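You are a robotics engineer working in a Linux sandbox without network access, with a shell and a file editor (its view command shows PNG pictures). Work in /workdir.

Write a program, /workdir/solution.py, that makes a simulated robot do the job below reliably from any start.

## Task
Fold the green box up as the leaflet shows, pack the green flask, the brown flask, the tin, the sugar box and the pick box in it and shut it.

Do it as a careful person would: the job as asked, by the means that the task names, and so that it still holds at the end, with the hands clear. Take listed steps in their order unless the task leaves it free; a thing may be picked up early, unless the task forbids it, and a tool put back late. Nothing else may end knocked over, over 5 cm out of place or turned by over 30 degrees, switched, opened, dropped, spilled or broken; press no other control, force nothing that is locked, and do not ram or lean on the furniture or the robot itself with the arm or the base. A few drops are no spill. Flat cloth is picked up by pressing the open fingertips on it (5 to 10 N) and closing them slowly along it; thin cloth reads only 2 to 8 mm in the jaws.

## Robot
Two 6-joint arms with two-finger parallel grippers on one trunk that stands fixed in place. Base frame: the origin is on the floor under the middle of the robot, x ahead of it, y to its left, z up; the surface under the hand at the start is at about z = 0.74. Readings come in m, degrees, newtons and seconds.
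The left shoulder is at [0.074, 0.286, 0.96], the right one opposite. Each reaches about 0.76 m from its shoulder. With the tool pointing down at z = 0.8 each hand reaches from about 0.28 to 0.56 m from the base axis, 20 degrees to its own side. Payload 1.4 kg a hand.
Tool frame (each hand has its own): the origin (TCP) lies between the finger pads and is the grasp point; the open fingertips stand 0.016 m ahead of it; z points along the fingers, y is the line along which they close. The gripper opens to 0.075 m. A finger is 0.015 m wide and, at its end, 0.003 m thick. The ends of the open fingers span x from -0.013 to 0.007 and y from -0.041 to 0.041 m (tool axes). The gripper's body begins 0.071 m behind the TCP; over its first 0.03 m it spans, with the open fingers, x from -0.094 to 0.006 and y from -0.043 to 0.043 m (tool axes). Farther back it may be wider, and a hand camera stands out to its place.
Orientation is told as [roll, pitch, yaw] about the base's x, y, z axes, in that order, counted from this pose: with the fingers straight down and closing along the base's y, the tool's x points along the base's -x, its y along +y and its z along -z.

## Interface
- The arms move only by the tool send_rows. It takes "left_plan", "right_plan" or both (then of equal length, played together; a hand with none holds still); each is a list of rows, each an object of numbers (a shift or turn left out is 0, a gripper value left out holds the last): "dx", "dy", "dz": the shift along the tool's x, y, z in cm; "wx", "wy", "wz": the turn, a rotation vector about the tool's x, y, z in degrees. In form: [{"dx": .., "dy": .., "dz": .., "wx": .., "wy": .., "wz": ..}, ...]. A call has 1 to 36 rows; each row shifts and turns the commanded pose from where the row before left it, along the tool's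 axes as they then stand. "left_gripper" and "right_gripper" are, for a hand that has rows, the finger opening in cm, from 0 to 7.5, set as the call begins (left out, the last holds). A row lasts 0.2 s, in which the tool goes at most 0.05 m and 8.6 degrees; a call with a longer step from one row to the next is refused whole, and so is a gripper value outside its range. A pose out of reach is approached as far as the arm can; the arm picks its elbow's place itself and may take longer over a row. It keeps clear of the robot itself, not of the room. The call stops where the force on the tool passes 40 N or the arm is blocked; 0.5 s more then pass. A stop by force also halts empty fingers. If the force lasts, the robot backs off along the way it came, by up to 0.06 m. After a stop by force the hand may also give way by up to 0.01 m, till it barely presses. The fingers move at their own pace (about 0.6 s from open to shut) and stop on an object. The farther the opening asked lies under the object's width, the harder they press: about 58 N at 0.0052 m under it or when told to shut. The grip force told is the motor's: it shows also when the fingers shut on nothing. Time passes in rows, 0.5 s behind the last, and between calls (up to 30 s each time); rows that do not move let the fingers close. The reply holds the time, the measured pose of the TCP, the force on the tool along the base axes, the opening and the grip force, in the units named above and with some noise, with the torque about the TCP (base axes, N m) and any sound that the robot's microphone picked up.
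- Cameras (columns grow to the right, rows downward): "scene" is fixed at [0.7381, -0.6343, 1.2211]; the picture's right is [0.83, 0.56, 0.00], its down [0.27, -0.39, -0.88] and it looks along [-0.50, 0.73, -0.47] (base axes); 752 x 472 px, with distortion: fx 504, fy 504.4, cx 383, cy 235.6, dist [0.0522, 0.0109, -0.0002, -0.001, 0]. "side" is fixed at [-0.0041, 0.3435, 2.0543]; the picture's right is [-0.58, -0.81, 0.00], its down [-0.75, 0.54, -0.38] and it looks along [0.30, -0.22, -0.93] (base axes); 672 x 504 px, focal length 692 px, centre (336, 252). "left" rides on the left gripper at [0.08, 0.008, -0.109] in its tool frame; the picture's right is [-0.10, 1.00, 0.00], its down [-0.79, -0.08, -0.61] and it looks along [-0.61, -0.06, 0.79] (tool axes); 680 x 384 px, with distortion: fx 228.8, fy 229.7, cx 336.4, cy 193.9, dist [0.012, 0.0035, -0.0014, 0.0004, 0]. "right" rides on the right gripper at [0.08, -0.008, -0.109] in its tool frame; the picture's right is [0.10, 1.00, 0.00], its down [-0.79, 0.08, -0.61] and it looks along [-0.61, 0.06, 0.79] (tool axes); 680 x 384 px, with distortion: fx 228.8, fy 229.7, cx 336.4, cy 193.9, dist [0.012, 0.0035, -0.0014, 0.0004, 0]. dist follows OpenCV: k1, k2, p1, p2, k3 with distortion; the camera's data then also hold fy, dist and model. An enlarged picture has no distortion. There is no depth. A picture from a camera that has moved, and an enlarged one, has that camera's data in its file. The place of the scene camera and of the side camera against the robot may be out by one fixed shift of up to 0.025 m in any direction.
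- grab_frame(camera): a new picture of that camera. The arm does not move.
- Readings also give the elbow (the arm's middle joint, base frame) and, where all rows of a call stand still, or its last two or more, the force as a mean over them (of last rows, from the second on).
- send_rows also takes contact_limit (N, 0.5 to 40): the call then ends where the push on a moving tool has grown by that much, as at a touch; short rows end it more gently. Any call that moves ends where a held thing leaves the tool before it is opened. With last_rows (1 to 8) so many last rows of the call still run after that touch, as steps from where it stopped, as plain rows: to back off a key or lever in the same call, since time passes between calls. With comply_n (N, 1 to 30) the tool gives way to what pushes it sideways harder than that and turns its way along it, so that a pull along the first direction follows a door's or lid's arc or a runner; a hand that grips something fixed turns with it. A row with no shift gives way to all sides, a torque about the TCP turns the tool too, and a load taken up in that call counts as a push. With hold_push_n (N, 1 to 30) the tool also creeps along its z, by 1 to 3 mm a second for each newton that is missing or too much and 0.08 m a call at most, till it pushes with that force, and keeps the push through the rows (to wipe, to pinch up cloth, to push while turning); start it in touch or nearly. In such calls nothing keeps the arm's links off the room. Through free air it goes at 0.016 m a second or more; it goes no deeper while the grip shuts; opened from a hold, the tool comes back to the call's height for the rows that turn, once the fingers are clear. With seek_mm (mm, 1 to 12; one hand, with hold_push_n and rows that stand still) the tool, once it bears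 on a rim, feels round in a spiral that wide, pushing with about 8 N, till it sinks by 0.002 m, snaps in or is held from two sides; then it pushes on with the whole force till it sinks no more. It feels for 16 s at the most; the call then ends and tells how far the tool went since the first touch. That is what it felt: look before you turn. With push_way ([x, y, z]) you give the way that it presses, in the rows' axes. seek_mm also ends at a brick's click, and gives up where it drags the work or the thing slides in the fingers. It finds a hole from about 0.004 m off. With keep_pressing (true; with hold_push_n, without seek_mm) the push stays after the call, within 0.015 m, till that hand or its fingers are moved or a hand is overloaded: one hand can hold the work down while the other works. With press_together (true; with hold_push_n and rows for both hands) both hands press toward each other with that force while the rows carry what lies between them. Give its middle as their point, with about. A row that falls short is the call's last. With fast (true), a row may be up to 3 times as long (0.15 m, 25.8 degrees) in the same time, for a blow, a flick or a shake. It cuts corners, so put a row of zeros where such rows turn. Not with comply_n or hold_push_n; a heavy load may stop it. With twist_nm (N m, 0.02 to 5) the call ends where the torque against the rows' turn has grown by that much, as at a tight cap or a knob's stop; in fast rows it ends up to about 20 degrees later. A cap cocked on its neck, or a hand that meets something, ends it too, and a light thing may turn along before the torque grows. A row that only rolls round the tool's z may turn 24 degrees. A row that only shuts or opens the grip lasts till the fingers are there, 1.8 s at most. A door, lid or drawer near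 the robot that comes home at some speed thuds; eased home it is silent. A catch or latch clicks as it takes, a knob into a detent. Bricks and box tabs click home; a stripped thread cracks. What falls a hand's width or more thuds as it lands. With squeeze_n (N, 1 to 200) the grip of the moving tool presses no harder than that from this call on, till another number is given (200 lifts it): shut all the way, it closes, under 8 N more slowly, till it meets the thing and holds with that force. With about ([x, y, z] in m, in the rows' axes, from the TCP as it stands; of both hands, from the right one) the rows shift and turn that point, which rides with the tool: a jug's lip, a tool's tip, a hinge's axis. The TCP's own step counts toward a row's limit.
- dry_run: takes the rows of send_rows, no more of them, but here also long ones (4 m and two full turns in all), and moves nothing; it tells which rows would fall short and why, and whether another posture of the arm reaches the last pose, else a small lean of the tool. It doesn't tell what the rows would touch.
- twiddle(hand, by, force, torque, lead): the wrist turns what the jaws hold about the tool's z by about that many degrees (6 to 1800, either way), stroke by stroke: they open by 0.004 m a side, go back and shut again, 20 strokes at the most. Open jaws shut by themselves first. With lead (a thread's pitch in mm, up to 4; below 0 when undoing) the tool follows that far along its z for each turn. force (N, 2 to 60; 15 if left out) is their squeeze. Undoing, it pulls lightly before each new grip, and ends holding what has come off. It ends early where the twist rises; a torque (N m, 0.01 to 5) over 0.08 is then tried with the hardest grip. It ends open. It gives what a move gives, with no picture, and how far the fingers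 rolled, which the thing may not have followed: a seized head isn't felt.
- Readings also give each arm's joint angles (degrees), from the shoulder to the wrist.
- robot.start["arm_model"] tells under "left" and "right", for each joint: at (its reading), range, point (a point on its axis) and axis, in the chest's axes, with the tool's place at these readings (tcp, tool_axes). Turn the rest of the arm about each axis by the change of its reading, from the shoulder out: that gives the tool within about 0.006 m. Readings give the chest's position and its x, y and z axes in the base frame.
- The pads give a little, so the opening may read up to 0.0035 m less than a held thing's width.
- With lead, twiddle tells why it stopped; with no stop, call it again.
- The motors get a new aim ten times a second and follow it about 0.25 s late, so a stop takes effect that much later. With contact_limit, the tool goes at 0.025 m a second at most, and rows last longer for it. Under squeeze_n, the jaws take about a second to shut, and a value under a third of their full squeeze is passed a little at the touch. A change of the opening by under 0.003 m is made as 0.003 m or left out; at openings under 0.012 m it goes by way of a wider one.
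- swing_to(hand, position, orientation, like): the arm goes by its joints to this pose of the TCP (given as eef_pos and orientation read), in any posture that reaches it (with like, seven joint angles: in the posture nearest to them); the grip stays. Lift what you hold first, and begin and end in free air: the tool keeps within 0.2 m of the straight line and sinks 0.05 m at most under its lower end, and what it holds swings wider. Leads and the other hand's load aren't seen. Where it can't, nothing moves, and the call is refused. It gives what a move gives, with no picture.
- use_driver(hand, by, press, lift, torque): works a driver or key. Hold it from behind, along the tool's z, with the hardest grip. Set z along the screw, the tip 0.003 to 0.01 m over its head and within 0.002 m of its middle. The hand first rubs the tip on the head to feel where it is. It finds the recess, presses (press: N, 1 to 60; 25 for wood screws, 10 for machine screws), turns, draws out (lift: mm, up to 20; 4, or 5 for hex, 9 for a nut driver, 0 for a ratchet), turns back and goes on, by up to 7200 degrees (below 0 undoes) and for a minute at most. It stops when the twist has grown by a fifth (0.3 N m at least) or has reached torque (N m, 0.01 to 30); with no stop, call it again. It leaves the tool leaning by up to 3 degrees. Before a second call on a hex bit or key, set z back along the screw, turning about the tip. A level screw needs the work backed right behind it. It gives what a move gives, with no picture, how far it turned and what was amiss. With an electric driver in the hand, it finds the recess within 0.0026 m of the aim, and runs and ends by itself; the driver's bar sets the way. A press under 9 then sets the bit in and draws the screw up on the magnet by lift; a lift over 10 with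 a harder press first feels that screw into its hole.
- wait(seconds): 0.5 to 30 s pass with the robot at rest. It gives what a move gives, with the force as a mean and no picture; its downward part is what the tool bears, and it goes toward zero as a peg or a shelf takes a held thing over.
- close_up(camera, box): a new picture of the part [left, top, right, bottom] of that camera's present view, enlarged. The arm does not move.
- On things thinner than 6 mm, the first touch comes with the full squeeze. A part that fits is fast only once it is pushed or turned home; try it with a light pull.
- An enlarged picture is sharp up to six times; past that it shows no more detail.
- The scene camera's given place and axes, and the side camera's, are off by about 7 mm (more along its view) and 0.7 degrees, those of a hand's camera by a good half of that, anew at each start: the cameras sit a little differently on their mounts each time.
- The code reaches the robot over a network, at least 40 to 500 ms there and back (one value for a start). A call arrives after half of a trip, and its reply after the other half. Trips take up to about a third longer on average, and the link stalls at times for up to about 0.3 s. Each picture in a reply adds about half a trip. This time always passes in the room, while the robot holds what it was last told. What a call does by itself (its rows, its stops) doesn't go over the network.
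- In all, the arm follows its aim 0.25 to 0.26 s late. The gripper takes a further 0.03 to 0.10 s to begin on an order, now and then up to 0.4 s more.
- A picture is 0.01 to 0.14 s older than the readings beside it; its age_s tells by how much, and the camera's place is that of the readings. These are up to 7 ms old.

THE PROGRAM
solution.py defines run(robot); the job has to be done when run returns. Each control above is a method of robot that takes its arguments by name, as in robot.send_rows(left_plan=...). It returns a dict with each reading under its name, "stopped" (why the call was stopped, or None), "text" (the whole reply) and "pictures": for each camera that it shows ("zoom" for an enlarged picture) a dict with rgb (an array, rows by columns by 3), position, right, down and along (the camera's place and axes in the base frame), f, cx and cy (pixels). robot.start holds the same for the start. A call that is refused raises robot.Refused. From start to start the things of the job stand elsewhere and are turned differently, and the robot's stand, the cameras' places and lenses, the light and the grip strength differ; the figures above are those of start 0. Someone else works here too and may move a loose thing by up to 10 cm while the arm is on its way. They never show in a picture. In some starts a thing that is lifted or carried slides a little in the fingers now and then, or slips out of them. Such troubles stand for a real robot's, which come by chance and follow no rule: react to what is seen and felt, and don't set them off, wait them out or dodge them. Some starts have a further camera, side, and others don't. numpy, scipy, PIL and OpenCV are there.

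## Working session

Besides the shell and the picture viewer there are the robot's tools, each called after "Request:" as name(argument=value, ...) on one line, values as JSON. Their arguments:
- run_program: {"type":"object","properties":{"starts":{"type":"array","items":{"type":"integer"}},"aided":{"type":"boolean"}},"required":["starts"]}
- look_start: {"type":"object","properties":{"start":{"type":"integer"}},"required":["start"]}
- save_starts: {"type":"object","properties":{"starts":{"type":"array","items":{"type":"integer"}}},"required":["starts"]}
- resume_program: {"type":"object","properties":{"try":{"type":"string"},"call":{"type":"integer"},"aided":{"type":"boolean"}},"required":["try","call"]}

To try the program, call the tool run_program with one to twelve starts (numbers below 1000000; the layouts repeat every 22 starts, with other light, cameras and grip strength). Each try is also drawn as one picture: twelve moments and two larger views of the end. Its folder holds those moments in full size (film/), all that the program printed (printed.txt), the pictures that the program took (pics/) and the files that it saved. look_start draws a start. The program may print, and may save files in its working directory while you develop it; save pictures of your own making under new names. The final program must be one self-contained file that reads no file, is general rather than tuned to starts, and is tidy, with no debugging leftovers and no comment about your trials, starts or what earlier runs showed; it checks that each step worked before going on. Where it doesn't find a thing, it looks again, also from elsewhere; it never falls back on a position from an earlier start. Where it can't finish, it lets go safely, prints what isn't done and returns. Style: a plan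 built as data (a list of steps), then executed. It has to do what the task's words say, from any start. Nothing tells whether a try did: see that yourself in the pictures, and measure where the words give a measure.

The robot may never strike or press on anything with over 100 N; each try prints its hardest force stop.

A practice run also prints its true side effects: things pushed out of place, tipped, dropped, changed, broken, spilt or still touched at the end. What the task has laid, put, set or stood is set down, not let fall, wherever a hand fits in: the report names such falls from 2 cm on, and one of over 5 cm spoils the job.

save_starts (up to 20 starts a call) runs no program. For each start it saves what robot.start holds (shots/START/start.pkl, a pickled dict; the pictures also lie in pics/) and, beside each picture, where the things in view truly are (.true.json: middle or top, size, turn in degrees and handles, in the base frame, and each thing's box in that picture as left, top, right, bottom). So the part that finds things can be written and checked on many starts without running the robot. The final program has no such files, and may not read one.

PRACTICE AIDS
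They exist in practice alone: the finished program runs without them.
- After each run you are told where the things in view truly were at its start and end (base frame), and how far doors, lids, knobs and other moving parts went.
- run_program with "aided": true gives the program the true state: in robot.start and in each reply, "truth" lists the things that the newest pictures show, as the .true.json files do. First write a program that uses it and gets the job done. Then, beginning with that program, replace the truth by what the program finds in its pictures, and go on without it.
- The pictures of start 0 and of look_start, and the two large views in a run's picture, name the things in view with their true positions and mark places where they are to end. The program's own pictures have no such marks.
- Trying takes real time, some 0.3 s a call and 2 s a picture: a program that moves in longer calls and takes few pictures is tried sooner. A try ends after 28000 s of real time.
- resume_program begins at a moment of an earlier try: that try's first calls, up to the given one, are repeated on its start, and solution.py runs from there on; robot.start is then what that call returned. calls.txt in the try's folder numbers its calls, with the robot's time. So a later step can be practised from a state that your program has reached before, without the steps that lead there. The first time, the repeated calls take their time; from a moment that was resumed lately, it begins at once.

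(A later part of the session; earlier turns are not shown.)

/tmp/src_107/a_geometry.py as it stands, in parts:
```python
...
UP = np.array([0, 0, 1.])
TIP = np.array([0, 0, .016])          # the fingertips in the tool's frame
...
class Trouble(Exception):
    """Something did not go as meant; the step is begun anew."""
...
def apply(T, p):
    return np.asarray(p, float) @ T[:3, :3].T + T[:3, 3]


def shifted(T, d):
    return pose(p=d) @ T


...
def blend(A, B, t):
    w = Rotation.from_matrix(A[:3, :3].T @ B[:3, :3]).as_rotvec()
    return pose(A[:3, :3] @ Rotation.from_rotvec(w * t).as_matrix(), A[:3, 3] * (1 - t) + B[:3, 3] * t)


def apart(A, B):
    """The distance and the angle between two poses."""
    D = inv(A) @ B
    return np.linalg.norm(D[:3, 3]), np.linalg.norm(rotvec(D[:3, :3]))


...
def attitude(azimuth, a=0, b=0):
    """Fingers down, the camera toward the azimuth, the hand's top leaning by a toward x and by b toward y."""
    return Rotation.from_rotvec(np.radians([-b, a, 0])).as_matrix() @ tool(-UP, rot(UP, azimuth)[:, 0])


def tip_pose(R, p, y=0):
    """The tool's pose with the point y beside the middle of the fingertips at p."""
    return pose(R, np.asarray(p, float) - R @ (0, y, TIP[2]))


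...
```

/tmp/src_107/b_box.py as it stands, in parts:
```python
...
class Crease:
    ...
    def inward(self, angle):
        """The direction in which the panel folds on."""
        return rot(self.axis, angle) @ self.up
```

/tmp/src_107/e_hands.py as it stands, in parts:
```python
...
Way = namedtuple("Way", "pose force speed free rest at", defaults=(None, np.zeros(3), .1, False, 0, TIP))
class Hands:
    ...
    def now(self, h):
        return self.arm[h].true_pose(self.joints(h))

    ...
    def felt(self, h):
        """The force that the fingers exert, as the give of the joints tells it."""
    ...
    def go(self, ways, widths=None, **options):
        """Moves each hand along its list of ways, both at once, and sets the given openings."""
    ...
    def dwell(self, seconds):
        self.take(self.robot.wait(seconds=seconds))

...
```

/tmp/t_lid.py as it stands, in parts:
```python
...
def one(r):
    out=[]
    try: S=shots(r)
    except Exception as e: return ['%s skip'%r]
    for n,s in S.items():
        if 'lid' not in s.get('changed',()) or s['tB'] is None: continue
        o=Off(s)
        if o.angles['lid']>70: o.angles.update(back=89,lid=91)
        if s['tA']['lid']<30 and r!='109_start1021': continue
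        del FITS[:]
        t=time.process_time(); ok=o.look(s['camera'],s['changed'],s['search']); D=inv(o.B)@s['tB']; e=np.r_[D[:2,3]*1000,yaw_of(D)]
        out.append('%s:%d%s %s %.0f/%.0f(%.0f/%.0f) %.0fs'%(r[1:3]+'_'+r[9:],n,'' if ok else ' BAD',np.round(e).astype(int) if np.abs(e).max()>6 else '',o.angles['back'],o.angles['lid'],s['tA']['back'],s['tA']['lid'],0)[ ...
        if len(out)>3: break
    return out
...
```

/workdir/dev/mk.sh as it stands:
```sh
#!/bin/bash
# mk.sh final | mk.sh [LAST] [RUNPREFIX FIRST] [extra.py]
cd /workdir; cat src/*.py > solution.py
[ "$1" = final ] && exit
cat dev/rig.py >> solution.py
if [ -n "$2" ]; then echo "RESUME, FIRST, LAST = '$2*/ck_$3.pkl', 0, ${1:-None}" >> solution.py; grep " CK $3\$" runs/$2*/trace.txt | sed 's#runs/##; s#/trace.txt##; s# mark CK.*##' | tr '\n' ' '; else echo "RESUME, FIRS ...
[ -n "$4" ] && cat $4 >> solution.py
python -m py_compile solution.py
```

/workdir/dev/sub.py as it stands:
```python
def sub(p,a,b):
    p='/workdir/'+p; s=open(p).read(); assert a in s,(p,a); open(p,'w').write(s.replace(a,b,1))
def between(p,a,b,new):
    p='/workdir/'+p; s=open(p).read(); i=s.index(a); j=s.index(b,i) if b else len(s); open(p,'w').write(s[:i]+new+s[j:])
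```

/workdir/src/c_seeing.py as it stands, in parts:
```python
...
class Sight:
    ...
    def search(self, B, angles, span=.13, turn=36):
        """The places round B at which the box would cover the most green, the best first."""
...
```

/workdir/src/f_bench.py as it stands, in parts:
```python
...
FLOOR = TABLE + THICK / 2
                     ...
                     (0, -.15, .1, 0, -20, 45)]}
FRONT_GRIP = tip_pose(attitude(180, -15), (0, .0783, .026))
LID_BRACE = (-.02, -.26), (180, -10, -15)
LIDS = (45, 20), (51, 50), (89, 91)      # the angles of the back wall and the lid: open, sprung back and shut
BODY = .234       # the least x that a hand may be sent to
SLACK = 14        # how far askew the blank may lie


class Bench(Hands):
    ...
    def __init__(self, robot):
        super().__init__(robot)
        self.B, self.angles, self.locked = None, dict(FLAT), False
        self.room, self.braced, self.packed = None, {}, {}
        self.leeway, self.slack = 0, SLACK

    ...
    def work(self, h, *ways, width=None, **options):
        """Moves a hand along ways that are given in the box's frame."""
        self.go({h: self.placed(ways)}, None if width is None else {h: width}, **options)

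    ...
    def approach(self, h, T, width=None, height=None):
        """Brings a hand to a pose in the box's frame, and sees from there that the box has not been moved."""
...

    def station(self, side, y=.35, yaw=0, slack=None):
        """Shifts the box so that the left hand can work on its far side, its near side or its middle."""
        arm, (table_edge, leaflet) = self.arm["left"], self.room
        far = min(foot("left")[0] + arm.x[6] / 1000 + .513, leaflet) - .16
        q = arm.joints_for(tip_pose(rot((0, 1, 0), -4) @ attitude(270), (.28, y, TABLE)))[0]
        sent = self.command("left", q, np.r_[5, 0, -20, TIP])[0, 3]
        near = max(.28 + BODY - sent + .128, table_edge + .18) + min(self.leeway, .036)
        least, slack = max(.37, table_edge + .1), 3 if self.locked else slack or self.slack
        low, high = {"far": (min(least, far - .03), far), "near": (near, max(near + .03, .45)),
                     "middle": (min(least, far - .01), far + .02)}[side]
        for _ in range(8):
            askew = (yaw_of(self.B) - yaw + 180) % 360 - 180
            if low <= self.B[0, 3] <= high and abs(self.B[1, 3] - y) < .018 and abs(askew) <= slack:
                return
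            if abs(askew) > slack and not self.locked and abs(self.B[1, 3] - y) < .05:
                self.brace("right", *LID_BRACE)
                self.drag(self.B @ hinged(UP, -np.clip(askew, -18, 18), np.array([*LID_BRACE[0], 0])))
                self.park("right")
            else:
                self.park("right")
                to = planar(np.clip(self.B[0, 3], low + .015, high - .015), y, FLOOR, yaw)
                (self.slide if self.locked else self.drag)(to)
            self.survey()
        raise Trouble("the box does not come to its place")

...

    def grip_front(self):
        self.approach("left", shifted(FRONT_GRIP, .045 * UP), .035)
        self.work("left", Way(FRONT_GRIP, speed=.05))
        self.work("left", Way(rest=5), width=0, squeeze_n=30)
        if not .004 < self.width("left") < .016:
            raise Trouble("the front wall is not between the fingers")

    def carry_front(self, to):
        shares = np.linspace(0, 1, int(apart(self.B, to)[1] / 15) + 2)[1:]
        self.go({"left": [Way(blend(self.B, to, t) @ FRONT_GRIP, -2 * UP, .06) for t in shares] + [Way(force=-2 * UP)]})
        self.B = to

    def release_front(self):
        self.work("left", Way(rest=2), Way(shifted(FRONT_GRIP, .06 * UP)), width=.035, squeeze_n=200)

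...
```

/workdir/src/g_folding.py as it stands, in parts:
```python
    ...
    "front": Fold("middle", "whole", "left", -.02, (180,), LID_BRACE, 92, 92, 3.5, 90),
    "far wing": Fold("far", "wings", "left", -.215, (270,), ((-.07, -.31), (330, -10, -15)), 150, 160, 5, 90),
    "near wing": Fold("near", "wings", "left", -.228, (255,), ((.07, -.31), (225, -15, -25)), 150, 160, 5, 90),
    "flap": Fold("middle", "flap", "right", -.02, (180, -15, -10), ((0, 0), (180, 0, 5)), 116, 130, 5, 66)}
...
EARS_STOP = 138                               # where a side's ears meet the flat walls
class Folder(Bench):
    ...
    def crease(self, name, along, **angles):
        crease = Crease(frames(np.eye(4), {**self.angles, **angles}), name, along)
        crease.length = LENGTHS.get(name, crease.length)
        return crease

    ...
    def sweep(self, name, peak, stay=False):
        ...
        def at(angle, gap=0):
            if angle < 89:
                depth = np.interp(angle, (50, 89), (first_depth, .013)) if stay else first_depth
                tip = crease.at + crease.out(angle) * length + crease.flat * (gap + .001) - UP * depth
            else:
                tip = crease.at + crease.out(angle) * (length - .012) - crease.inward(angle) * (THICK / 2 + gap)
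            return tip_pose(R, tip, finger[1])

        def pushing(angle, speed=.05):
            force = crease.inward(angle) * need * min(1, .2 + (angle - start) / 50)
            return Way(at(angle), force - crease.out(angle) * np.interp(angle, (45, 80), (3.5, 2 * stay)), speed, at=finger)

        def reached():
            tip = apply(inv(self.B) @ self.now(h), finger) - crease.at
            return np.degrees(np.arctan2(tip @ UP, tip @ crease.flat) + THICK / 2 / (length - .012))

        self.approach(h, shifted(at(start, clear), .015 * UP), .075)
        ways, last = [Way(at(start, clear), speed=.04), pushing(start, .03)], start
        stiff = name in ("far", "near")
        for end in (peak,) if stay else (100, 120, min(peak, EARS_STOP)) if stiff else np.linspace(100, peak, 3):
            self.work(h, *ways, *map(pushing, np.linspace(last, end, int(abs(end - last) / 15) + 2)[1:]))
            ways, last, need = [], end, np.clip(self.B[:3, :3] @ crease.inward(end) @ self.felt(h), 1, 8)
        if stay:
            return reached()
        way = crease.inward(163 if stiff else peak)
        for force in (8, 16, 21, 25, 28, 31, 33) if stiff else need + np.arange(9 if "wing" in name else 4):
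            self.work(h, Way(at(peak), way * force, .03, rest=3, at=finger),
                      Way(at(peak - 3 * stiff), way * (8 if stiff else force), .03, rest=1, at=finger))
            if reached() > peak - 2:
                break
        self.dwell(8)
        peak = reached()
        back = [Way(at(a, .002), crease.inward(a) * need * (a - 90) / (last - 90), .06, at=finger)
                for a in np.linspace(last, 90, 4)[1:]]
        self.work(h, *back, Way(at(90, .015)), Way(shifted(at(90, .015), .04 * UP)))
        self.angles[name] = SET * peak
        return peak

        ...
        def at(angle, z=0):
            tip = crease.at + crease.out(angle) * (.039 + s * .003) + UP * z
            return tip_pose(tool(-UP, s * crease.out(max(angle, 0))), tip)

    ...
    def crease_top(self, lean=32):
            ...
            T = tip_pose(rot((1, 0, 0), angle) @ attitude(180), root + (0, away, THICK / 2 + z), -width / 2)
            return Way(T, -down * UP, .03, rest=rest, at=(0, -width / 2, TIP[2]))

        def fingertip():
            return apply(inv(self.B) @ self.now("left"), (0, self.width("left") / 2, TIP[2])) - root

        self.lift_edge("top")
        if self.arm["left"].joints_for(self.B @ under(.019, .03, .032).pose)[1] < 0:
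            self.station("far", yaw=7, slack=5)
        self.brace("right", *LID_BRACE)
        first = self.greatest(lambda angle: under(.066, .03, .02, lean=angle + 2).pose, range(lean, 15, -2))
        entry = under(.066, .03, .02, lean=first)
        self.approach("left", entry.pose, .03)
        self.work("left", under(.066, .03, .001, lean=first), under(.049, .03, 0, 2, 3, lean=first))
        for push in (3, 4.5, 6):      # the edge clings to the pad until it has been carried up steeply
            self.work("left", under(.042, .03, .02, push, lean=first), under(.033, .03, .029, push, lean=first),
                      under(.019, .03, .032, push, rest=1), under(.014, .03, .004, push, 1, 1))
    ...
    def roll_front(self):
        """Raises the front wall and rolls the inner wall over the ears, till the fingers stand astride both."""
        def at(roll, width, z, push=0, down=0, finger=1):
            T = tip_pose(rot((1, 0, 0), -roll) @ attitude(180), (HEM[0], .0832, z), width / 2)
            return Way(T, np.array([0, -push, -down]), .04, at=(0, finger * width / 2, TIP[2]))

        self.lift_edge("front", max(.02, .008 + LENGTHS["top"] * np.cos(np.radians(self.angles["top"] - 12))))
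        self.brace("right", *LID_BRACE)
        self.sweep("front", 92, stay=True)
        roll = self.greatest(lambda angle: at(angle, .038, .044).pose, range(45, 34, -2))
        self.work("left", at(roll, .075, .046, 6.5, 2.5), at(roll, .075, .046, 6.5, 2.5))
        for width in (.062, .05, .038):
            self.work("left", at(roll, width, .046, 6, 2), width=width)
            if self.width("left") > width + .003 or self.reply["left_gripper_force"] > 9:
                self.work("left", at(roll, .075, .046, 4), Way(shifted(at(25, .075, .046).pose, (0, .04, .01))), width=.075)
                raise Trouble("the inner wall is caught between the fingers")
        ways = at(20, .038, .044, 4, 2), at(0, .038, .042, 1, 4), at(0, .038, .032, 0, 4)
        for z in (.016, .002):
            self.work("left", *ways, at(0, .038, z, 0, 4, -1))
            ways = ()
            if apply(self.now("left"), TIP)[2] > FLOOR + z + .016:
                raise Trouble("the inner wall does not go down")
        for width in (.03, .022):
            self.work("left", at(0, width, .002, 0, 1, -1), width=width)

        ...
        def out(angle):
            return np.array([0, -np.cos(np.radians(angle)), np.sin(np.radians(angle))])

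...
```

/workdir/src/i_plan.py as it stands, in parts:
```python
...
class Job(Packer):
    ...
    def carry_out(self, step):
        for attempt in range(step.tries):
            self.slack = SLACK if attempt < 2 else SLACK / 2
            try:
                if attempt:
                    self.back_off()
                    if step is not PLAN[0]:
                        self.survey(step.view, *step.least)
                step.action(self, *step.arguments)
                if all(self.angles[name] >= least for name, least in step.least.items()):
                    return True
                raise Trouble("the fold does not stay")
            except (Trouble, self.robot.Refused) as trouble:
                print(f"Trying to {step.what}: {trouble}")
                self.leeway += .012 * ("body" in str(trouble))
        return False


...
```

```bash
cd /workdir && export OMP_NUM_THREADS=1 && sed -i "s/(%.0f\/%.0f) %.0fs'/(%.0f\/%.0f)'/; s/s\['tA'\]\['lid'\],0)\[:-3\]/s['tA']['lid'])/" /tmp/t_lid.py && python /tmp/t_lid.py 109 100 103 104 105 106 2>&1 | tail -3 | cut -c1-2000
```

```text
09_1000:627  87/80(88/94) m262/265 | 09_1014:588  86/93(88/92) m253/239 | 09_1017:560  87/93(88/95) m261/109 | 09_1019:733 [-10  -4   0] 83/100(88/92) m217/214 | 09_1021:455  42/8(43/7) m344/689 | 09_1021:657  46/19(46/20) m55/401 | 09_1021:665  47/17(46/20) m20/350 | 09_1021:667 BAD [-47 144   1] 96/12(46/20) m103/178 | 00_22:559  85/93(88/92) m239/221 | 00_23:647  55/47(51/51) m212/273 | 00_23:655  56/46(51/51) m174/254 | 00_23:678 BAD [11 13 -5] 89/91(51/52) m249/247 | 00_23:685  58/45(51/52) m221/271 | 00_24:564  86/94(88/93) m265/257 | 00_26:594  86/93(88/92) m257/241 | 00_28:665  87/94(88/94) m267/99 | 00_30:610  86/93(88/92) m239/225 | 00_33:631  87/92(88/94) m257/234 | 00_35:621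  57/44(51/50) m264/333 | 00_35:629  54/48(51/50) m259/319 | 00_35:649  87/89(87/88) m0/250 | 00_35:656  86/89(87/88) m0/277 | 00_37:655  87/90(88/92) m242/240 | 00_40:633  86/82(87/82) m0/233 | 00_40:640  88/81(87/82) m0/230 | 00_40:650  86/93(88/92) m240/99 | 00_41:628  87/94(89/93) m253/248 | 00_43:606  85/95(88/92) m258/237 | 03_41:631  86/94(88/93) m260/114 | 04_24:565  86/93(88/93) m264/105 | 05_40:634  87/92(88/92) m246/227 | 06_26:595  87/92(88/92) m256/234
```

```bash
cd /workdir && export OMP_NUM_THREADS=1 && dev/mk.sh && python dev/mock.py 5 2>&1 | tail -4 | cut -c1-300; dev/mk.sh 11 109 8
```

```text
5 calls 431 | rows | 4212 | (np.float64(0.247), 'left', ['lift_edge', 'pinch']) | (1, 'right', 'J4', 'station', 'park') | cpu 21
109_start1000:170 109_start1014:169 109_start1016:165 109_start1017:161 109_start1019:216 109_start1021:204 
```

Request:
resume_program(try="109_start1016", call=165, aided=true)

```text
start 1016: the program ran to its end; ended at 906 s after 195 calls; force stops 0; side effects: kit box lid is still touched; picture: runs/110_start1016/film.png
truly, at the start (base frame, m): green box middle [0.366, 0.305, 0.741], turned 168.0 degrees; green flask middle [0.525, -0.222, 0.758], turned 115.0 degrees; green box inside top [0.365, 0.303, 0.743], turned 168.0 degrees; brown flask middle [0.594, -0.19, 0.758], turned 115.0 degrees; tin middle [0.42, -0.319, 0.757], turned 115.0 degrees; sugar box middle [0.383, -0.238, 0.758], turned 115.0 degrees; pick box middle [0.462, -0.25, 0.757], turned 115.0 degrees; green box lid middle [0.32, 0.099, 0.741], turned to 0.0 degrees (shut 90.0, open 0.0); green box back wall middle [0.342, 0.199, 0.741], turned to -0.0 degrees (shut 90.0, open 0.0); green box right lid wing middle [0.2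, 0.122, 0.741], turned to 0.0 degrees (shut 90.0, open 0.0); green box lid flap middle [0.299, 0.002, 0.741], turned to 0.0 degrees (shut 90.0, open 0.0); green box left lid wing middle [0.439, 0.069, 0.741], turned to 0.0 degrees (shut 90.0, open 0.0); green box right back ear middle [0.213, 0.229, 0.741], turned to 0.0 degrees (shut 90.0, open 0.0); green box left back ear middle [0.472, 0.171, 0.741], turned to 0.0 degrees (shut 90.0, open 0.0); green box right side middle [0.236, 0.334, 0.741], turned to 0.0 degrees (shut 90.0, open 0.0); green box left side middle [0.496, 0.276, 0.741], turned to 0.0 degrees (shut 90.0, open 0.0)
truly, at the end (base frame, m): green box middle [0.397, 0.343, 0.742], turned 175.0 degrees; green flask middle [0.525, -0.222, 0.758], turned 115.0 degrees; green box inside top [0.397, 0.342, 0.743], turned 175.0 degrees; brown flask middle [0.594, -0.19, 0.758], turned 115.0 degrees; tin middle [0.42, -0.319, 0.757], turned 115.0 degrees; sugar box middle [0.383, -0.238, 0.758], turned 115.0 degrees; pick box middle [0.462, -0.25, 0.757], turned 115.0 degrees; green box wall top middle [0.404, 0.421, 0.794], turned to 91.0 degrees (shut 90.0, open 0.0); green box lid flap middle [0.372, 0.034, 0.741], turned to 0.1 degrees (shut 90.0, open 0.0); green box lid middle [0.38, 0.133, 0.741], turned to 0.0 degrees (shut 90.0, open 0.0); green box inner wall middle [0.404, 0.418, 0.768], turned to 88.2 degrees (shut 90.0, open 0.0); green box front wall middle [0.404, 0.425, 0.768], turned to 89.5 degrees (shut 90.0, open 0.0); green box left front ear middle [0.481, 0.415, 0.768], turned to 89.6 degrees (shut 90.0, open 0.0); green box right lid wing middle [0.258, 0.139, 0.742], turned to 0.1 degrees (shut 90.0, open 0.0); green box right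 front ear middle [0.327, 0.428, 0.768], turned to 89.6 degrees (shut 90.0, open 0.0); green box left side middle [0.504, 0.334, 0.768], turned to 89.3 degrees (shut 90.0, open 0.0)
truly, parts that move: green box lid turns from 90 (shut) to 0 (open) degrees: 0 at the start, 0 to 0.7 on the way, 0 at the end; green box back wall turns from 90 (shut) to 0 (open) degrees: -0 at the start, -0.2 to 3.2 on the way, -0 at the end; green box right lid wing turns from 90 (shut) to 0 (open) degrees: 0 at the start, 0 to 0.1 on the way, 0.1 at the end; green box lid flap turns from 90 (shut) to 0 (open) degrees: 0 at the start, 0 to 0.1 on the way, 0.1 at the end; green box left lid wing turns from 90 (shut) to 0 (open) degrees: 0 at the start, 0 to 0.1 on the way, 0.1 at the end; green box right back ear turns from 90 (shut) to 0 (open) degrees: 0 at the start, -27.4 to 146.2 on the way, 84.8 at the end; green box left back ear turns from 90 (shut) to 0 (open) degrees: 0 at the start, -18.2 to 146.3 on the way, 83.2 at the end; green box right side turns from 90 (shut) to 0 (open) degrees: 0 at the start, 0 to 146.9 on the way, 89.9 at the end
from 109_start1016/ck_8.pkl 0.0014
Trying to crease the top of the front wall: the box does not come to its place
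Trying to roll the front wall in and lock it: the inner wall does not go down
top=56 top=72 front=90 calls 360 sim 906 real 591
```

```bash
cd /workdir && grep -E 'survey LOOK|drag L.*w75|STEP|roll_front|back_off L|sweep' runs/110_start1016/trace.txt | cut -c1-125 | grep -v 'drag L -\?[0-9] -\?[0-9] -\?[0-9] ' | head -70
```

```text
165 run STEP 8 crease the top of the front wall
170 drag L -70 -8 33 e 5 -1 1 F -1 0 1 w75/0 box -13 1 2   
174 survey LOOK n284 s0.96 c0.96 k5 B 380 359 -7 box -0 -3 0  
183 drag L -57 -3 33 e 6 -0 1 F -1 0 -1 w75/0 box -5 -2 1   
187 survey LOOK n245 s0.82 c0.95 k1 B 370 360 -5 box 5 -1 -0  
194 drag L -56 -4 33 e 4 0 1 F -1 0 0 w75/0 box -6 -1 1   
198 survey LOOK n242 s0.80 c0.95 k1 B 365 361 -4 box 4 -1 -0  
205 drag L -50 -3 34 e 5 -0 2 F -1 0 -0 w75/0 box -3 -1 1   
209 survey LOOK n276 s0.89 c0.96 k1 B 362 363 -4 box 4 -1 -0  
216 drag L -47 -3 33 e 5 -1 2 F -1 0 -0 w75/0 box -3 -2 0   
220 survey LOOK n239 s0.89 c0.95 k1 B 360 363 -3 box 3 -1 -0  
227 drag L -45 -2 32 e 5 -0 1 F -1 0 0 w75/0 box -3 -1 1   
231 survey LOOK n266 s0.92 c0.96 k1 B 356 364 -3 box 3 -0 -0  
240 drag L -40 -2 34 e 6 -0 3 F -1 0 -1 w75/0 box -0 -2 -0   
244 survey LOOK n292 s0.94 c0.96 k1 B 356 364 -3 box 3 -1 -0  
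251 drag L -41 -2 33 e 5 -0 2 F -1 0 -1 w75/0 box -3 -1 -0   
255 survey LOOK n256 s0.95 c0.95 k1 B 352 365 -2 box 3 -1 -1  
256 back_off L -100 -43 214 e 0 -1 2 F -0 0 -2 w0/40 box 3 -1 -1   
257 back_off L -100 -44 214 e 0 -2 2 F -1 0 -2 w20/0 box 3 -1 -1   
264 survey LOOK n283 s0.97 c0.95 k2 top:16~3.1/8 B 354 364 -2 box 1 0 -1  
269 drag L 38 -20 36 e 8 -6 5 F -1 1 -2 w75/0 box 44 -19 -2   
272 survey LOOK n280 s0.97 c0.96 k1 B 398 347 -4 box 2 -1 0  
291 survey LOOK n220 s0.79 c0.95 k2 top:58~2.9/56 B 400 345 -4 box 0 -0 1  
291 run STEP 9 bend the inner wall over
295 sweep L -26 123 44 e -1 -6 -1 F -0 -2 -1 w75/1 box 1 -2 0 front=6 top=89 inner=15  
296 sweep L -26 116 40 e -1 1 -0 F 0 -3 0 w75/0 box 1 -2 0 top=98 inner=17  
297 sweep L -26 109 35 e -1 5 2 F 1 -3 -0 w75/0 box 1 -2 0 top=111  
298 sweep L -26 109 35 e -1 5 2 F 1 -2 0 w75/0 box 1 -2 0   
299 sweep L -25 108 34 e -0 4 2 F 0 -3 -1 w75/0 box 1 -2 0 top=113  
300 sweep L -25 106 34 e 0 2 1 F 0 -3 -3 w75/0 box 1 -2 0 top=115  
301 sweep L -24 101 33 e 1 -2 0 F -0 -3 -3 w75/0 box 1 -2 0 top=120  
302 sweep L -24 100 32 e 1 -3 -0 F -0 -3 -3 w75/0 box 1 -2 0 top=122  
303 sweep L -17 117 91 e 8 3 6 F -1 0 -2 w75/0 box 1 -2 0 front=1 top=72 inner=11  
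305 survey LOOK n240 s0.87 c0.94 k2 top:74~2.8/72 B 399 345 -4 box 1 1 1  
305 run STEP 10 roll the front wall in and lock it
317 survey LOOK n263 s0.96 c0.94 k2 front:29~2.1/22 B 399 346 -4 box 2 -0 0  
321 sweep L -20 84 53 e -0 2 8 F 0 -3 -5 w75/0 box 2 -3 -0 NFE=89 front=84 top=70 FFE=92  
322 roll_front L -20 77 55 e -5 -6 9 F 0 -7 -7 w75/0 box 2 -3 -0 NFE=100 front=91 top=66 FFE=101  
323 roll_front L -20 77 55 e -5 -6 9 F 0 -6 -6 w62/0 box 2 -3 -1   
324 roll_front L -20 77 55 e -5 -6 9 F 1 -6 -6 w50/0 box 2 -3 -1   
325 roll_front L -20 77 55 e -5 -6 9 F 1 -6 -6 w38/0 box 2 -3 -1   
326 roll_front L -20 49 50 e -5 4 34 F 0 -1 -23 w38/0 box 2 -3 -1 near=89 NFE=89 front=82 top=90 inner=16 FFE=89  
327 back_off L -20 69 54 e 0 1 4 F -0 -0 -3 w38/0 box 2 -3 -1 inner=14  
328 back_off L -17 70 104 e 3 2 3 F -1 -0 -3 w58/0 box 2 -3 -1 near=87 NFE=85 front=51 top=73 inner=11 FFE=87  
336 survey LOOK n389 s0.97 c0.94 k2 front:51~1.2/51 B 399 343 -4 box 0 1 -0  
342 sweep L -18 80 44 e 2 -1 -1 F -0 -3 -1 w75/1 box 1 -1 -1 NFE=96 front=91 top=67 FFE=98  
343 roll_front L -18 80 45 e -3 -3 -1 F 1 -6 -3 w75/1 box 1 -1 -1   
344 roll_front L -17 79 46 e -2 -4 -0 F 1 -5 -1 w62/1 box 2 -2 -1 NFE=98  
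345 roll_front L -17 80 45 e -2 -4 -1 F 1 -5 -3 w50/1 box 2 -2 -1 NFE=96  
346 roll_front L -17 80 43 e -2 -3 -3 F 1 -5 -2 w38/0 box 2 -2 -1   
347 roll_front L -15 45 16 e -0 -0 0 F 0 -0 -4 w38/1 box 2 -2 -1 near=90 NFE=92 top=98 inner=44 FFE=92  
348 roll_front L -15 45 2 e 0 -0 0 F 0 -0 -3 w38/2 box 2 -2 -1 inner=47  
349 roll_front L -16 55 2 e -1 2 0 F 0 -0 -2 w29/5 box 2 -2 -1 NFE=90 inner=59 FFE=90  
350 roll_front L -16 62 3 e -1 1 1 F 0 -0 -2 w24/16 box 2 -2 -1 front=89 top=90 inner=73  
356 survey LOOK n300 s0.94 c0.96 k2 front:88~0.8/90 B 400 342 -4 box -1 0 -0  
```

```bash
cd /workdir && cat > /tmp/rf.py <<'E'
import glob,re
for f in sorted(glob.glob('runs/08[02]_*/trace.txt')+glob.glob('runs/100_*/trace.txt')+glob.glob('runs/1[01][09]_*/trace.txt')):
    L=open(f).read().split('\n'); out=[]
    for i,l in enumerate(L):
        if ' roll_front ' in l and ' sweep ' in L[i-1]:
            j=i
            while ' roll_front ' in L[j]: j+=1
            fr=[re.search(r'front:(\d+)~[\d.]+/(\d+)',x) for x in L[:i]]; fr=[m for m in fr if m]
            out.append('%s>%s/%s%s'%(fr[-1].group(2) if fr else '',L[i-1].split()[5],l.split()[5],'' if 'lock_front' in L[j] else 'X'))
    if out: print(f[5:8]+'/'+re.search(r'start(\d+)',f).group(1),*out,end='; ')
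E
python /tmp/rf.py
```

```text
080/1 21>44/43; 080/2 23>50/46; 080/3 21>48/45; 080/6 21>43/44; 080/8 25>47/45; 080/9 22>44/39 52>43/44 52>43/43; 082/12 24>46/45; 082/13 23>45/45; 082/14 23>45/45; 082/16 26>43/44; 082/17 22>46/42; 082/20 24>46/46; 082/9 22>44/44X 52>43/41; 100/22 23>42/43; 100/22 23>42/43; 100/23 23>45/45; 100/23 23>45/45; 100/24 23>50/48; 100/24 23>50/48; 100/26 22>42/42; 100/26 22>42/42; 100/28 22>43/42; 100/28 22>43/42; 100/30 22>43/44; 100/30 22>43/44; 100/33 22>42/43; 100/33 22>42/43; 100/35 24>48/37; 100/35 24>48/37; 100/37 23>44/42; 100/37 23>44/42; 100/40 21>42/41; 100/40 21>42/41; 100/41 26>43/42; 100/41 26>43/42; 100/43 23>42/38; 100/43 23>42/38; 109/1000 21>42/44; 109/1014 24>42/42; 109/1017 24>45/45; 109/1019 25>52/56X 52>41/43; 109/1021 22>41/42; 110/1016 22>53/55X 51>44/45; 
```

```bash
cd /workdir && export OMP_NUM_THREADS=1 && python - <<'E'
exec(open('dev/sub.py').read())
sub('src/f_bench.py','SLACK = 14        # how far askew the blank may lie\n','')
sub('src/f_bench.py','self.room, self.braced, self.packed = None, {}, {}\n        self.leeway, self.slack = 0, SLACK','self.room, self.leeway, self.braced, self.packed = None, 0, {}, {}')
sub('src/f_bench.py','yaw=0, slack=None):','yaw=0):')
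sub('src/f_bench.py','''        least, slack = max(.37, table_edge + .1), 3 if self.locked else slack or self.slack
''','''        least, walled = max(.37, table_edge + .1), self.angles["near"] > 70
''')
sub('src/f_bench.py','abs(askew) <= slack:','abs(askew) <= (3 if walled else 14):')
sub('src/f_bench.py','if abs(askew) > slack and not self.locked','if abs(askew) > 14 and not walled')
sub('src/f_bench.py','(self.slide if self.locked else self.drag)(to)','(self.slide if walled else self.drag)(to)')
sub('src/f_bench.py','FRONT_GRIP = tip_pose(attitude(180, -15), (0, .0783, .026))\n','FRONT_GRIP = tip_pose(attitude(180, -15), (0, .0783, .026))\nNEAR_GRIP = tip_pose(attitude(270), (-.1064, -.03, .028))\n')
between('src/f_bench.py','    def grip_front(self):',None,'''    def grip_wall(self, grip=FRONT_GRIP):
        self.approach("left", shifted(grip, .045 * UP), .035 if self.locked else .045)
        self.work("left", Way(grip, speed=.05))
        self.work("left", Way(rest=5), width=0, squeeze_n=30)
        if not .004 * self.locked <= self.width("left") < .016:
            raise Trouble("the wall is not between the fingers")

    def carry_wall(self, to, grip=FRONT_GRIP):
        shares = np.linspace(0, 1, int(apart(self.B, to)[1] / 15) + 2)[1:]
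        self.go({"left": [Way(blend(self.B, to, t) @ grip, -2 * UP, .06) for t in shares] + [Way(force=-2 * UP)]})
        self.B = to

    def release_wall(self, grip=FRONT_GRIP):
        self.work("left", Way(rest=2), Way(shifted(grip, .06 * UP)), width=.035, squeeze_n=200)

    def slide(self, to):
        """Slides the box over the table by a wall that stands."""
        grip = FRONT_GRIP if self.locked else NEAR_GRIP
        self.grip_wall(grip)
        self.carry_wall(to, grip)
        self.release_wall(grip)


''')
for f in ('g_folding.py',):
    p='src/'+f; s=open(p).read().replace('grip_front','grip_wall').replace('carry_front','carry_wall').replace('release_front','release_wall'); open(p,'w').write(s)
sub('src/g_folding.py','self.station("far", yaw=7, slack=5)','self.station("far", yaw=7)')
sub('src/i_plan.py','            self.slack = SLACK if attempt < 2 else SLACK / 2\n','')
sub('src/g_folding.py','''        for width in (.062, .05, .038):
            self.work("left", at(roll, width, .046, 6, 2), width=width)
            if self.width("left") > width + .003 or self.reply["left_gripper_force"] > 9:
''','''        high = apply(self.now("left"), (0, .0375, TIP[2]))[2] > FLOOR + .0515
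        for width in (.062, .05, .038):
            self.work("left", at(roll, width, .046, 6, 2), width=width)
            if high or self.width("left") > width + .003 or self.reply["left_gripper_force"] > 9:
''')
sub('src/g_folding.py','raise Trouble("the inner wall is caught between the fingers")','raise Trouble("the finger has ridden up the wall" if high else "the inner wall is caught between the fingers")')
sub('src/f_bench.py','if not .004 * self.locked <= self.width("left") < .016:','if self.width("left") > .016 or self.locked and self.width("left") < .004:')
E
tail -c 300 src/f_bench.py | cat -A | tail -5; head -3 src/g_folding.py; tail -3 src/h_packing.py | cat -A | cut -c1-80; grep -n "_front(" src/*.py dev/mock.py; dev/mk.sh && python dev/mock.py 5 2>&1 | tail -4 | cut -c1-300; dev/mk.sh 11 109 8
```

```text
        self.grip_wall(grip)$
        self.carry_wall(to, grip)$
        self.release_wall(grip)$
$
$
# ---------------------------------------------------------------- folding

# How a panel is folded: the box's station and the view that shows the fold; the hand, its place along the crease
        self.survey("whole", "back", "lid")$
        if self.angles["back"] + self.angles["lid"] < 176:$
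            raise Trouble("the lid is not down")$
src/g_folding.py:241:    def roll_front(self):
src/g_folding.py:267:    def lock_front(self):
src/g_folding.py:274:            self.roll_front()
5 calls 431 | rows | 4212 | (np.float64(0.247), 'left', ['lift_edge', 'pinch']) | (1, 'right', 'J4', 'station', 'park') | cpu 21
109_start1000:170 109_start1014:169 109_start1016:165 109_start1017:161 109_start1019:216 109_start1021:204 
```

```bash
cd /workdir && printf '\n\n' >> src/h_packing.py && dev/mk.sh 11 109 8 >/dev/null; grep -n -B4 '^# -----' solution.py | grep -v '^--' | cut -c1-60 | awk -F'[-:]' 'length($0)>5' | head -30
```

```text
25-class Trouble(Exception):
26-    """Something did not go as meant; the step is begun a
29:# -------------------------------------------------------
102-    """The tool's pose with the point y beside the middl
103-    return pose(R, np.asarray(p, float) - R @ (0, y, TIP
106:# ------------------------------------------------------
243-        left_over = zip(self.SPREAD, spreads, errors(sel
244-        self.rest = Q, np.column_stack([s ** 2 * np.lina
247:# ------------------------------------------------------
375-        """The direction in which the panel folds on."""
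376-        return rot(self.axis, angle) @ self.up
379:# ------------------------------------------------------
618-    fit = sight.fit(X, np.eye(4), FLAT, {}, (6, 4, 3, 3)
619-    return fit.camera if fit.count > 60 and fit.share > 
622:# ------------------------------------------------------
764-            base = TABLE + THICK
765-        at = eye + ray * (base + good.height / 2 - eye[2
766-        found[name] = planar(at[0], at[1], base, yaws[k]
767-    return found
768:# ------------------------------------------------------
918-            return self.eased(h, shifted(T, UP * max(0, 
919-        return [Way(), Way(high(self.goal(h))), Way(high
922:# ------------------------------------------------------
1146-        self.carry_wall(to, grip)
1147-        self.release_wall(grip)
1150:# -----------------------------------------------------
1489-        self.release_wall()
1490-        self.survey("whole", "back", "lid")
1493:# -----------------------------------------------------
1799-        if self.angles["back"] + self.angles["lid"] < 1
```

Request:
resume_program(try="109_start1016", call=165, aided=true)

```text
start 1016: the program ran to its end; ended at 638 s after 82 calls; force stops 0; side effects: kit box lid is still touched; picture: runs/111_start1016/film.png
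truly, at the start (base frame, m): green box middle [0.366, 0.305, 0.741], turned 168.0 degrees; green flask middle [0.525, -0.222, 0.758], turned 115.0 degrees; green box inside top [0.365, 0.303, 0.743], turned 168.0 degrees; brown flask middle [0.594, -0.19, 0.758], turned 115.0 degrees; tin middle [0.42, -0.319, 0.757], turned 115.0 degrees; sugar box middle [0.383, -0.238, 0.758], turned 115.0 degrees; pick box middle [0.462, -0.25, 0.757], turned 115.0 degrees; green box lid middle [0.32, 0.099, 0.741], turned to 0.0 degrees (shut 90.0, open 0.0); green box back wall middle [0.342, 0.199, 0.741], turned to -0.0 degrees (shut 90.0, open 0.0); green box right lid wing middle [0.2, 0.122, 0.741], turned to 0.0 degrees (shut 90.0, open 0.0); green box lid flap middle [0.299, 0.002, 0.741], turned to 0.0 degrees (shut 90.0, open 0.0); green box left lid wing middle [0.439, 0.069, 0.741], turned to 0.0 degrees (shut 90.0, open 0.0); green box right back ear middle [0.213, 0.229, 0.741], turned to 0.0 degrees (shut 90.0, open 0.0); green box left back ear middle [0.472, 0.171, 0.741], turned to 0.0 degrees (shut 90.0, open 0.0); green box right side middle [0.236, 0.334, 0.741], turned to 0.0 degrees (shut 90.0, open 0.0); green box left side middle [0.496, 0.276, 0.741], turned to 0.0 degrees (shut 90.0, open 0.0)
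truly, at the end (base frame, m): green box middle [0.385, 0.345, 0.742], turned 179.0 degrees; green flask middle [0.525, -0.222, 0.758], turned 115.0 degrees; green box inside top [0.385, 0.343, 0.743], turned 179.0 degrees; brown flask middle [0.594, -0.19, 0.758], turned 115.0 degrees; tin middle [0.42, -0.319, 0.757], turned 115.0 degrees; sugar box middle [0.383, -0.238, 0.758], turned 115.0 degrees; pick box middle [0.462, -0.25, 0.757], turned 115.0 degrees; green box wall top middle [0.386, 0.424, 0.794], turned to 90.6 degrees (shut 90.0, open 0.0); green box lid flap middle [0.378, 0.035, 0.741], turned to 0.1 degrees (shut 90.0, open 0.0); green box lid middle [0.38, 0.134, 0.741], turned to 0.0 degrees (shut 90.0, open 0.0); green box inner wall middle [0.386, 0.42, 0.768], turned to 88.6 degrees (shut 90.0, open 0.0); green box front wall middle [0.387, 0.427, 0.768], turned to 89.5 degrees (shut 90.0, open 0.0); green box left front ear middle [0.464, 0.422, 0.768], turned to 89.6 degrees (shut 90.0, open 0.0); green box right lid wing middle [0.257, 0.133, 0.742], turned to 0.1 degrees (shut 90.0, open 0.0); green box right front ear middle [0.309, 0.425, 0.768], turned to 89.6 degrees (shut 90.0, open 0.0); green box left side middle [0.491, 0.343, 0.768], turned to 89.2 degrees (shut 90.0, open 0.0)
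truly, parts that move: green box lid turns from 90 (shut) to 0 (open) degrees: 0 at the start, 0 to 0.5 on the way, 0 at the end; green box back wall turns from 90 (shut) to 0 (open) degrees: -0 at the start, -0.2 to 3.3 on the way, -0 at the end; green box right lid wing turns from 90 (shut) to 0 (open) degrees: 0 at the start, 0 to 0.1 on the way, 0.1 at the end; green box lid flap turns from 90 (shut) to 0 (open) degrees: 0 at the start, 0 to 0.1 on the way, 0.1 at the end; green box left lid wing turns from 90 (shut) to 0 (open) degrees: 0 at the start, 0 to 0.1 on the way, 0.1 at the end; green box right back ear turns from 90 (shut) to 0 (open) degrees: 0 at the start, 0 to 84.9 on the way, 84.8 at the end; green box left back ear turns from 90 (shut) to 0 (open) degrees: 0 at the start, 0 to 83.3 on the way, 83.3 at the end; green box right side turns from 90 (shut) to 0 (open) degrees: 0 at the start, 0 to 90.6 on the way, 89.8 at the end
from 109_start1016/ck_8.pkl 0.0014
top=57 top=73 front=90 calls 247 sim 638 real 283
```

```bash
cd /workdir && sed -n 1,18p runs/111_start1016/trace.txt | cut -c1-125; printf '\n\n' >> src/d_goods.py; dev/mk.sh 15 109 13
```

```text
165 run STEP 8 crease the top of the front wall
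166 park R 45 -653 210 e 1 1 1 F 0 0 -1 w0/42 box 2 1 -1   
167 approach L -103 -24 105 e 4 6 32 F 1 1 6 w45/0 box 2 1 -1   
168 approach L -109 -33 73 e -3 -3 0 F 0 0 1 w45/0 box 2 1 -1   
169 approach LOOK n116 s0.81 c0.96 k1 B 393 357 -10 box 0 -5 0  
170 approach L -106 -32 73 e 0 -2 -0 F -0 1 3 w45/0 box 0 -5 0   
171 grip_wall L -109 -33 28 e -3 -3 -0 F 0 1 2 w45/0 box 0 -5 0   
172 grip_wall L -108 -32 27 e -1 -2 -1 F -0 1 3 w2/29 box -3 -5 0 near=90  
173 carry_wall L -104 -57 27 e -3 -2 -1 F 0 1 1 w2/29 box -5 -13 9   
174 release_wall L -101 -30 89 e 6 0 1 F -1 0 1 w35/0 box -4 -5 -1 near=87  
175 survey L -69 -33 210 e 1 -3 -0 F -0 0 -0 w0/40 box -4 -5 -1   
176 survey LOOK n293 s0.96 c0.96 k1 B 385 346 -1 box 1 -1 -0  
177 brace R -23 -258 13 e -3 2 -1 F 0 -1 2 w0/43 box 1 -1 -0   
178 brace R -25 -260 -0 e -5 -0 -2 F 1 -1 -20 w0/43 box 1 -1 -0   
179 approach L -29 188 25 e -4 1 -2 F 1 0 2 w30/0 box 1 -1 -0   
180 approach LOOK n186 s0.83 c0.96 k1 B 388 346 -1 box -2 -0 -0  
181 approach L -30 189 28 e -5 2 1 F 1 0 1 w30/0 box -2 -0 -0   
182 settle L -25 187 26 e -0 -1 -1 F 1 1 1 w30/0 box -2 -0 -0   
109_start1000:268 109_start1014:268 109_start1017:238 109_start1019:335 109_start1021:289 
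```

Request:
resume_program(try="109_start1021", call=289, aided=true)

```text
start 1021: the program ran to its end; ended at 1034 s after 83 calls; force stops 0; side effects: kit box flap is still touched; picture: runs/112_start1021/film.png
truly, at the start (base frame, m): green box middle [0.418, 0.164, 0.741], turned 170.0 degrees; green flask middle [0.414, -0.409, 0.758], turned 8.0 degrees; green box inside top [0.417, 0.162, 0.743], turned 170.0 degrees; brown flask middle [0.426, -0.484, 0.758], turned 8.0 degrees; tin middle [0.351, -0.281, 0.757], turned 8.0 degrees; sugar box middle [0.44, -0.267, 0.758], turned 8.0 degrees; pick box middle [0.405, -0.34, 0.757], turned 8.0 degrees; green box right lid wing middle [0.261, -0.027, 0.741], turned to 0.0 degrees (shut 90.0, open 0.0); green box right back ear middle [0.269, 0.08, 0.741], turned to 0.0 degrees (shut 90.0, open 0.0); kit goods board middle [0.411, -0.378, 0.744], turned 8.0 degrees; green box lid middle [0.382, -0.044, 0.741], turned to 0.0 degrees (shut 90.0, open 0.0); green box back wall middle [0.4, 0.057, 0.741], turned to -0.0 degrees (shut 90.0, open 0.0); green box lid flap middle [0.366, -0.141, 0.741], turned to 0.0 degrees (shut 90.0, open 0.0); green box right side middle [0.286, 0.186, 0.741], turned to 0.0 degrees (shut 90.0, open 0.0); green box left lid wing middle [0.502, -0.068, 0.741], turned to 0.0 degrees (shut 90.0, open 0.0); green box left back ear middle [0.531, 0.036, 0.741], turned to 0.0 degrees (shut 90.0, open 0.0)
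truly, at the end (base frame, m): green box middle [0.451, 0.349, 0.742], turned 176.0 degrees; green flask middle [0.414, -0.409, 0.758], turned 8.0 degrees; green box inside top [0.451, 0.348, 0.743], turned 176.0 degrees; brown flask middle [0.426, -0.484, 0.758], turned 8.0 degrees; tin middle [0.351, -0.281, 0.757], turned 8.0 degrees; sugar box middle [0.44, -0.267, 0.758], turned 8.0 degrees; pick box middle [0.405, -0.34, 0.757], turned 8.0 degrees; green box lid flap middle [0.43, 0.04, 0.741], turned to -0.0 degrees (shut 90.0, open 0.0); green box left lid wing middle [0.534, 0.128, 0.761], turned to 103.0 degrees (shut 90.0, open 0.0); green box lid middle [0.437, 0.139, 0.742], turned to -0.0 degrees (shut 90.0, open 0.0); green box right lid wing middle [0.337, 0.142, 0.762], turned to 96.9 degrees (shut 90.0, open 0.0); green box right back ear middle [0.369, 0.279, 0.768], turned to 94.5 degrees (shut 90.0, open 0.0); green box left back ear middle [0.523, 0.269, 0.768], turned to 95.8 degrees (shut 90.0, open 0.0); green box back wall middle [0.444, 0.241, 0.742], turned to -0.0 degrees (shut 90.0, open 0.0); green box right side middle [0.345, 0.357, 0.768], turned to 89.5 degrees (shut 90.0, open 0.0); green box wall top middle [0.457, 0.428, 0.795], turned to 90.6 degrees (shut 90.0, open 0.0)
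truly, parts that move: green box right lid wing turns from 90 (shut) to 0 (open) degrees: 0 at the start, 0 to 161.9 on the way, 96.9 at the end; green box right back ear turns from 90 (shut) to 0 (open) degrees: 0 at the start, -23.8 to 158.7 on the way, 94.5 at the end; green box lid turns from 90 (shut) to 0 (open) degrees: 0 at the start, -0.1 to 0.6 on the way, -0 at the end; green box back wall turns from 90 (shut) to 0 (open) degrees: -0 at the start, -0 to -0 on the way, -0 at the end; green box lid flap turns from 90 (shut) to 0 (open) degrees: 0 at the start, -0.1 to 0.1 on the way, -0 at the end; green box right side turns from 90 (shut) to 0 (open) degrees: 0 at the start, 0 to 146 on the way, 89.5 at the end; green box left lid wing turns from 90 (shut) to 0 (open) degrees: 0 at the start, 0 to 172 on the way, 103 at the end; green box left back ear turns from 90 (shut) to 0 (open) degrees: 0 at the start, -26.8 to 161.5 on the way, 95.8 at the end
from 109_start1021/ck_13.pkl 0.0013
FW=103 NW=97 calls 372 sim 1033 real 277
```

```bash
cd /workdir && grep -E 'sweep|survey LOOK.*W:' runs/112_start1021/trace.txt | cut -c1-110
```

```text
316 survey LOOK n165 s0.94 c0.96 k2 FW:22~3.2/22 B 397 349 1 box 2 -3 0  
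321 sweep L 99 -211 34 e 1 4 1 F -5 -1 -2 w75/2 box -5 0 2 FW=91  
322 sweep L 93 -211 33 e 9 4 5 F -4 -1 -4 w75/1 box -5 0 2 FW=100  
323 sweep L 92 -213 24 e 18 2 7 F -4 -1 -6 w75/2 box -5 0 2 FW=107  
324 sweep L 92 -213 23 e 18 2 5 F -5 -0 -5 w75/2 box -5 0 2   
325 sweep L 91 -213 22 e 17 2 5 F -5 -0 -5 w75/2 box -5 0 2 FW=110  
326 sweep L 89 -213 22 e 15 2 4 F -6 -0 -6 w75/2 box -5 0 2 FW=115  
327 sweep L 85 -213 19 e 11 2 2 F -5 -0 -6 w75/3 box -5 0 2 FW=128  
328 sweep L 80 -212 16 e 6 3 -2 F -6 -0 -6 w75/3 box -5 0 2 FW=144  
329 sweep L 64 -210 9 e -10 5 -9 F -5 -1 -7 w75/3 box -6 0 2 FW=172  
330 sweep L 64 -210 9 e -10 5 -9 F -5 -1 -7 w75/2 box -6 0 2   
331 sweep L 86 -214 80 e 5 1 7 F -1 -0 0 w74/0 box -6 0 2 FW=103  
333 survey LOOK n163 s0.94 c0.95 k2 FW:102~1.1/103 B 391 350 2 box 0 -2 0  
360 survey LOOK n145 s0.91 c0.95 k2 NW:21~3.6/20 B 450 352 0 box 1 -2 -1  
365 sweep L -93 -224 36 e 5 4 3 F 4 -1 -4 w75/0 box 9 -0 -1 NW=101  
366 sweep L -83 -224 32 e 2 4 5 F 3 -1 -5 w75/0 box 9 -0 -1 NW=120  
367 sweep L -67 -225 15 e 7 3 -2 F 2 -1 -4 w75/0 box 9 -0 -1 NW=160  
368 sweep L -67 -225 15 e 7 3 -3 F 1 -1 -4 w75/1 box 9 -0 -1   
369 sweep L -66 -225 15 e 8 3 -3 F 1 -1 -4 w75/0 box 9 -0 -1 NW=162  
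370 sweep L -76 -236 77 e 6 2 4 F -1 -1 -3 w75/0 box 9 -0 -1 NW=97  
372 survey LOOK n140 s0.88 c0.93 k2 NW:97~1.1/97 B 459 354 -1 box 1 -2 -0  
```

```bash
cd /workdir && export OMP_NUM_THREADS=1 && python - <<'E'
exec(open('dev/sub.py').read())
between('src/g_folding.py','        ways, last = [Way(at(start, clear)','        self.dwell(8)','''        ways, last, end = [Way(at(start, clear), speed=.04), pushing(start, .03)], start, min(peak, 100)
        wall = name in ("far", "near")
        for _ in range(3 if wall else 9):      # the aim keeps a little ahead, or the finger would slide toward the crease
            self.work(h, *ways, *map(pushing, np.linspace(last, end, int(abs(end - last) / 15) + 2)[1:]), Way(force=None))
            ways, last, need = [], end, np.clip(self.B[:3, :3] @ crease.inward(end) @ self.felt(h), 1, 8)
            if stay or reached() > peak - 2:
                break
            end = min(end + 20, peak, EARS_STOP) if wall else np.clip(reached() + 20, last, peak)
        if stay:
            return reached()
        for force in (8, 16, 21, 25, 28, 31, 33) if wall else ():
            self.work(h, Way(at(peak), crease.inward(163) * force, .03, rest=3, at=finger),
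                      Way(at(peak - 3), crease.inward(163) * 8, .03, rest=1, at=finger))
            if reached() > peak - 2:
                break
'''.replace(', Way(force=None)',''))
sub('src/g_folding.py','(330, -10, -15)), 150, 160, 5, 90)','(330, -10, -15)), 149, 158, 5, 90)')
sub('src/g_folding.py','(225, -15, -25)), 150, 160, 5, 90)','(225, -15, -25)), 149, 158, 5, 90)')
E
sed -n '/def sweep/,/def fold(/p' src/g_folding.py | tail -32; dev/mk.sh && python dev/mock.py 5 2>&1 | tail -4 | cut -c1-300; dev/mk.sh 16 109 13
```

```text
            force = crease.inward(angle) * need * min(1, .2 + (angle - start) / 50)
            return Way(at(angle), force - crease.out(angle) * np.interp(angle, (45, 80), (3.5, 2 * stay)), speed, at=finger)

        def reached():
            tip = apply(inv(self.B) @ self.now(h), finger) - crease.at
            return np.degrees(np.arctan2(tip @ UP, tip @ crease.flat) + THICK / 2 / (length - .012))

        self.approach(h, shifted(at(start, clear), .015 * UP), .075)
        ways, last, end = [Way(at(start, clear), speed=.04), pushing(start, .03)], start, min(peak, 100)
        wall = name in ("far", "near")
        for _ in range(3 if wall else 9):      # the aim keeps a little ahead, or the finger would slide toward the crease
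            self.work(h, *ways, *map(pushing, np.linspace(last, end, int(abs(end - last) / 15) + 2)[1:]))
            ways, last, need = [], end, np.clip(self.B[:3, :3] @ crease.inward(end) @ self.felt(h), 1, 8)
            if stay or reached() > peak - 2:
                break
            end = min(end + 20, peak, EARS_STOP) if wall else np.clip(reached() + 20, last, peak)
        if stay:
            return reached()
        for force in (8, 16, 21, 25, 28, 31, 33) if wall else ():
            self.work(h, Way(at(peak), crease.inward(163) * force, .03, rest=3, at=finger),
                      Way(at(peak - 3), crease.inward(163) * 8, .03, rest=1, at=finger))
            if reached() > peak - 2:
                break
        self.dwell(8)
        peak = reached()
        back = [Way(at(a, .002), crease.inward(a) * need * (a - 90) / (last - 90), .06, at=finger)
                for a in np.linspace(last, 90, 4)[1:]]
        self.work(h, *back, Way(at(90, .015)), Way(shifted(at(90, .015), .04 * UP)))
        self.angles[name] = SET * peak
        return peak

    def fold(self, name):
5 calls 428 | rows | 4190 | (np.float64(0.247), 'left', ['lift_edge', 'pinch']) | (1, 'right', 'J4', 'station', 'park') | cpu 25
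109_start1000:268 109_start1014:268 109_start1017:238 109_start1019:335 109_start1021:289 
```

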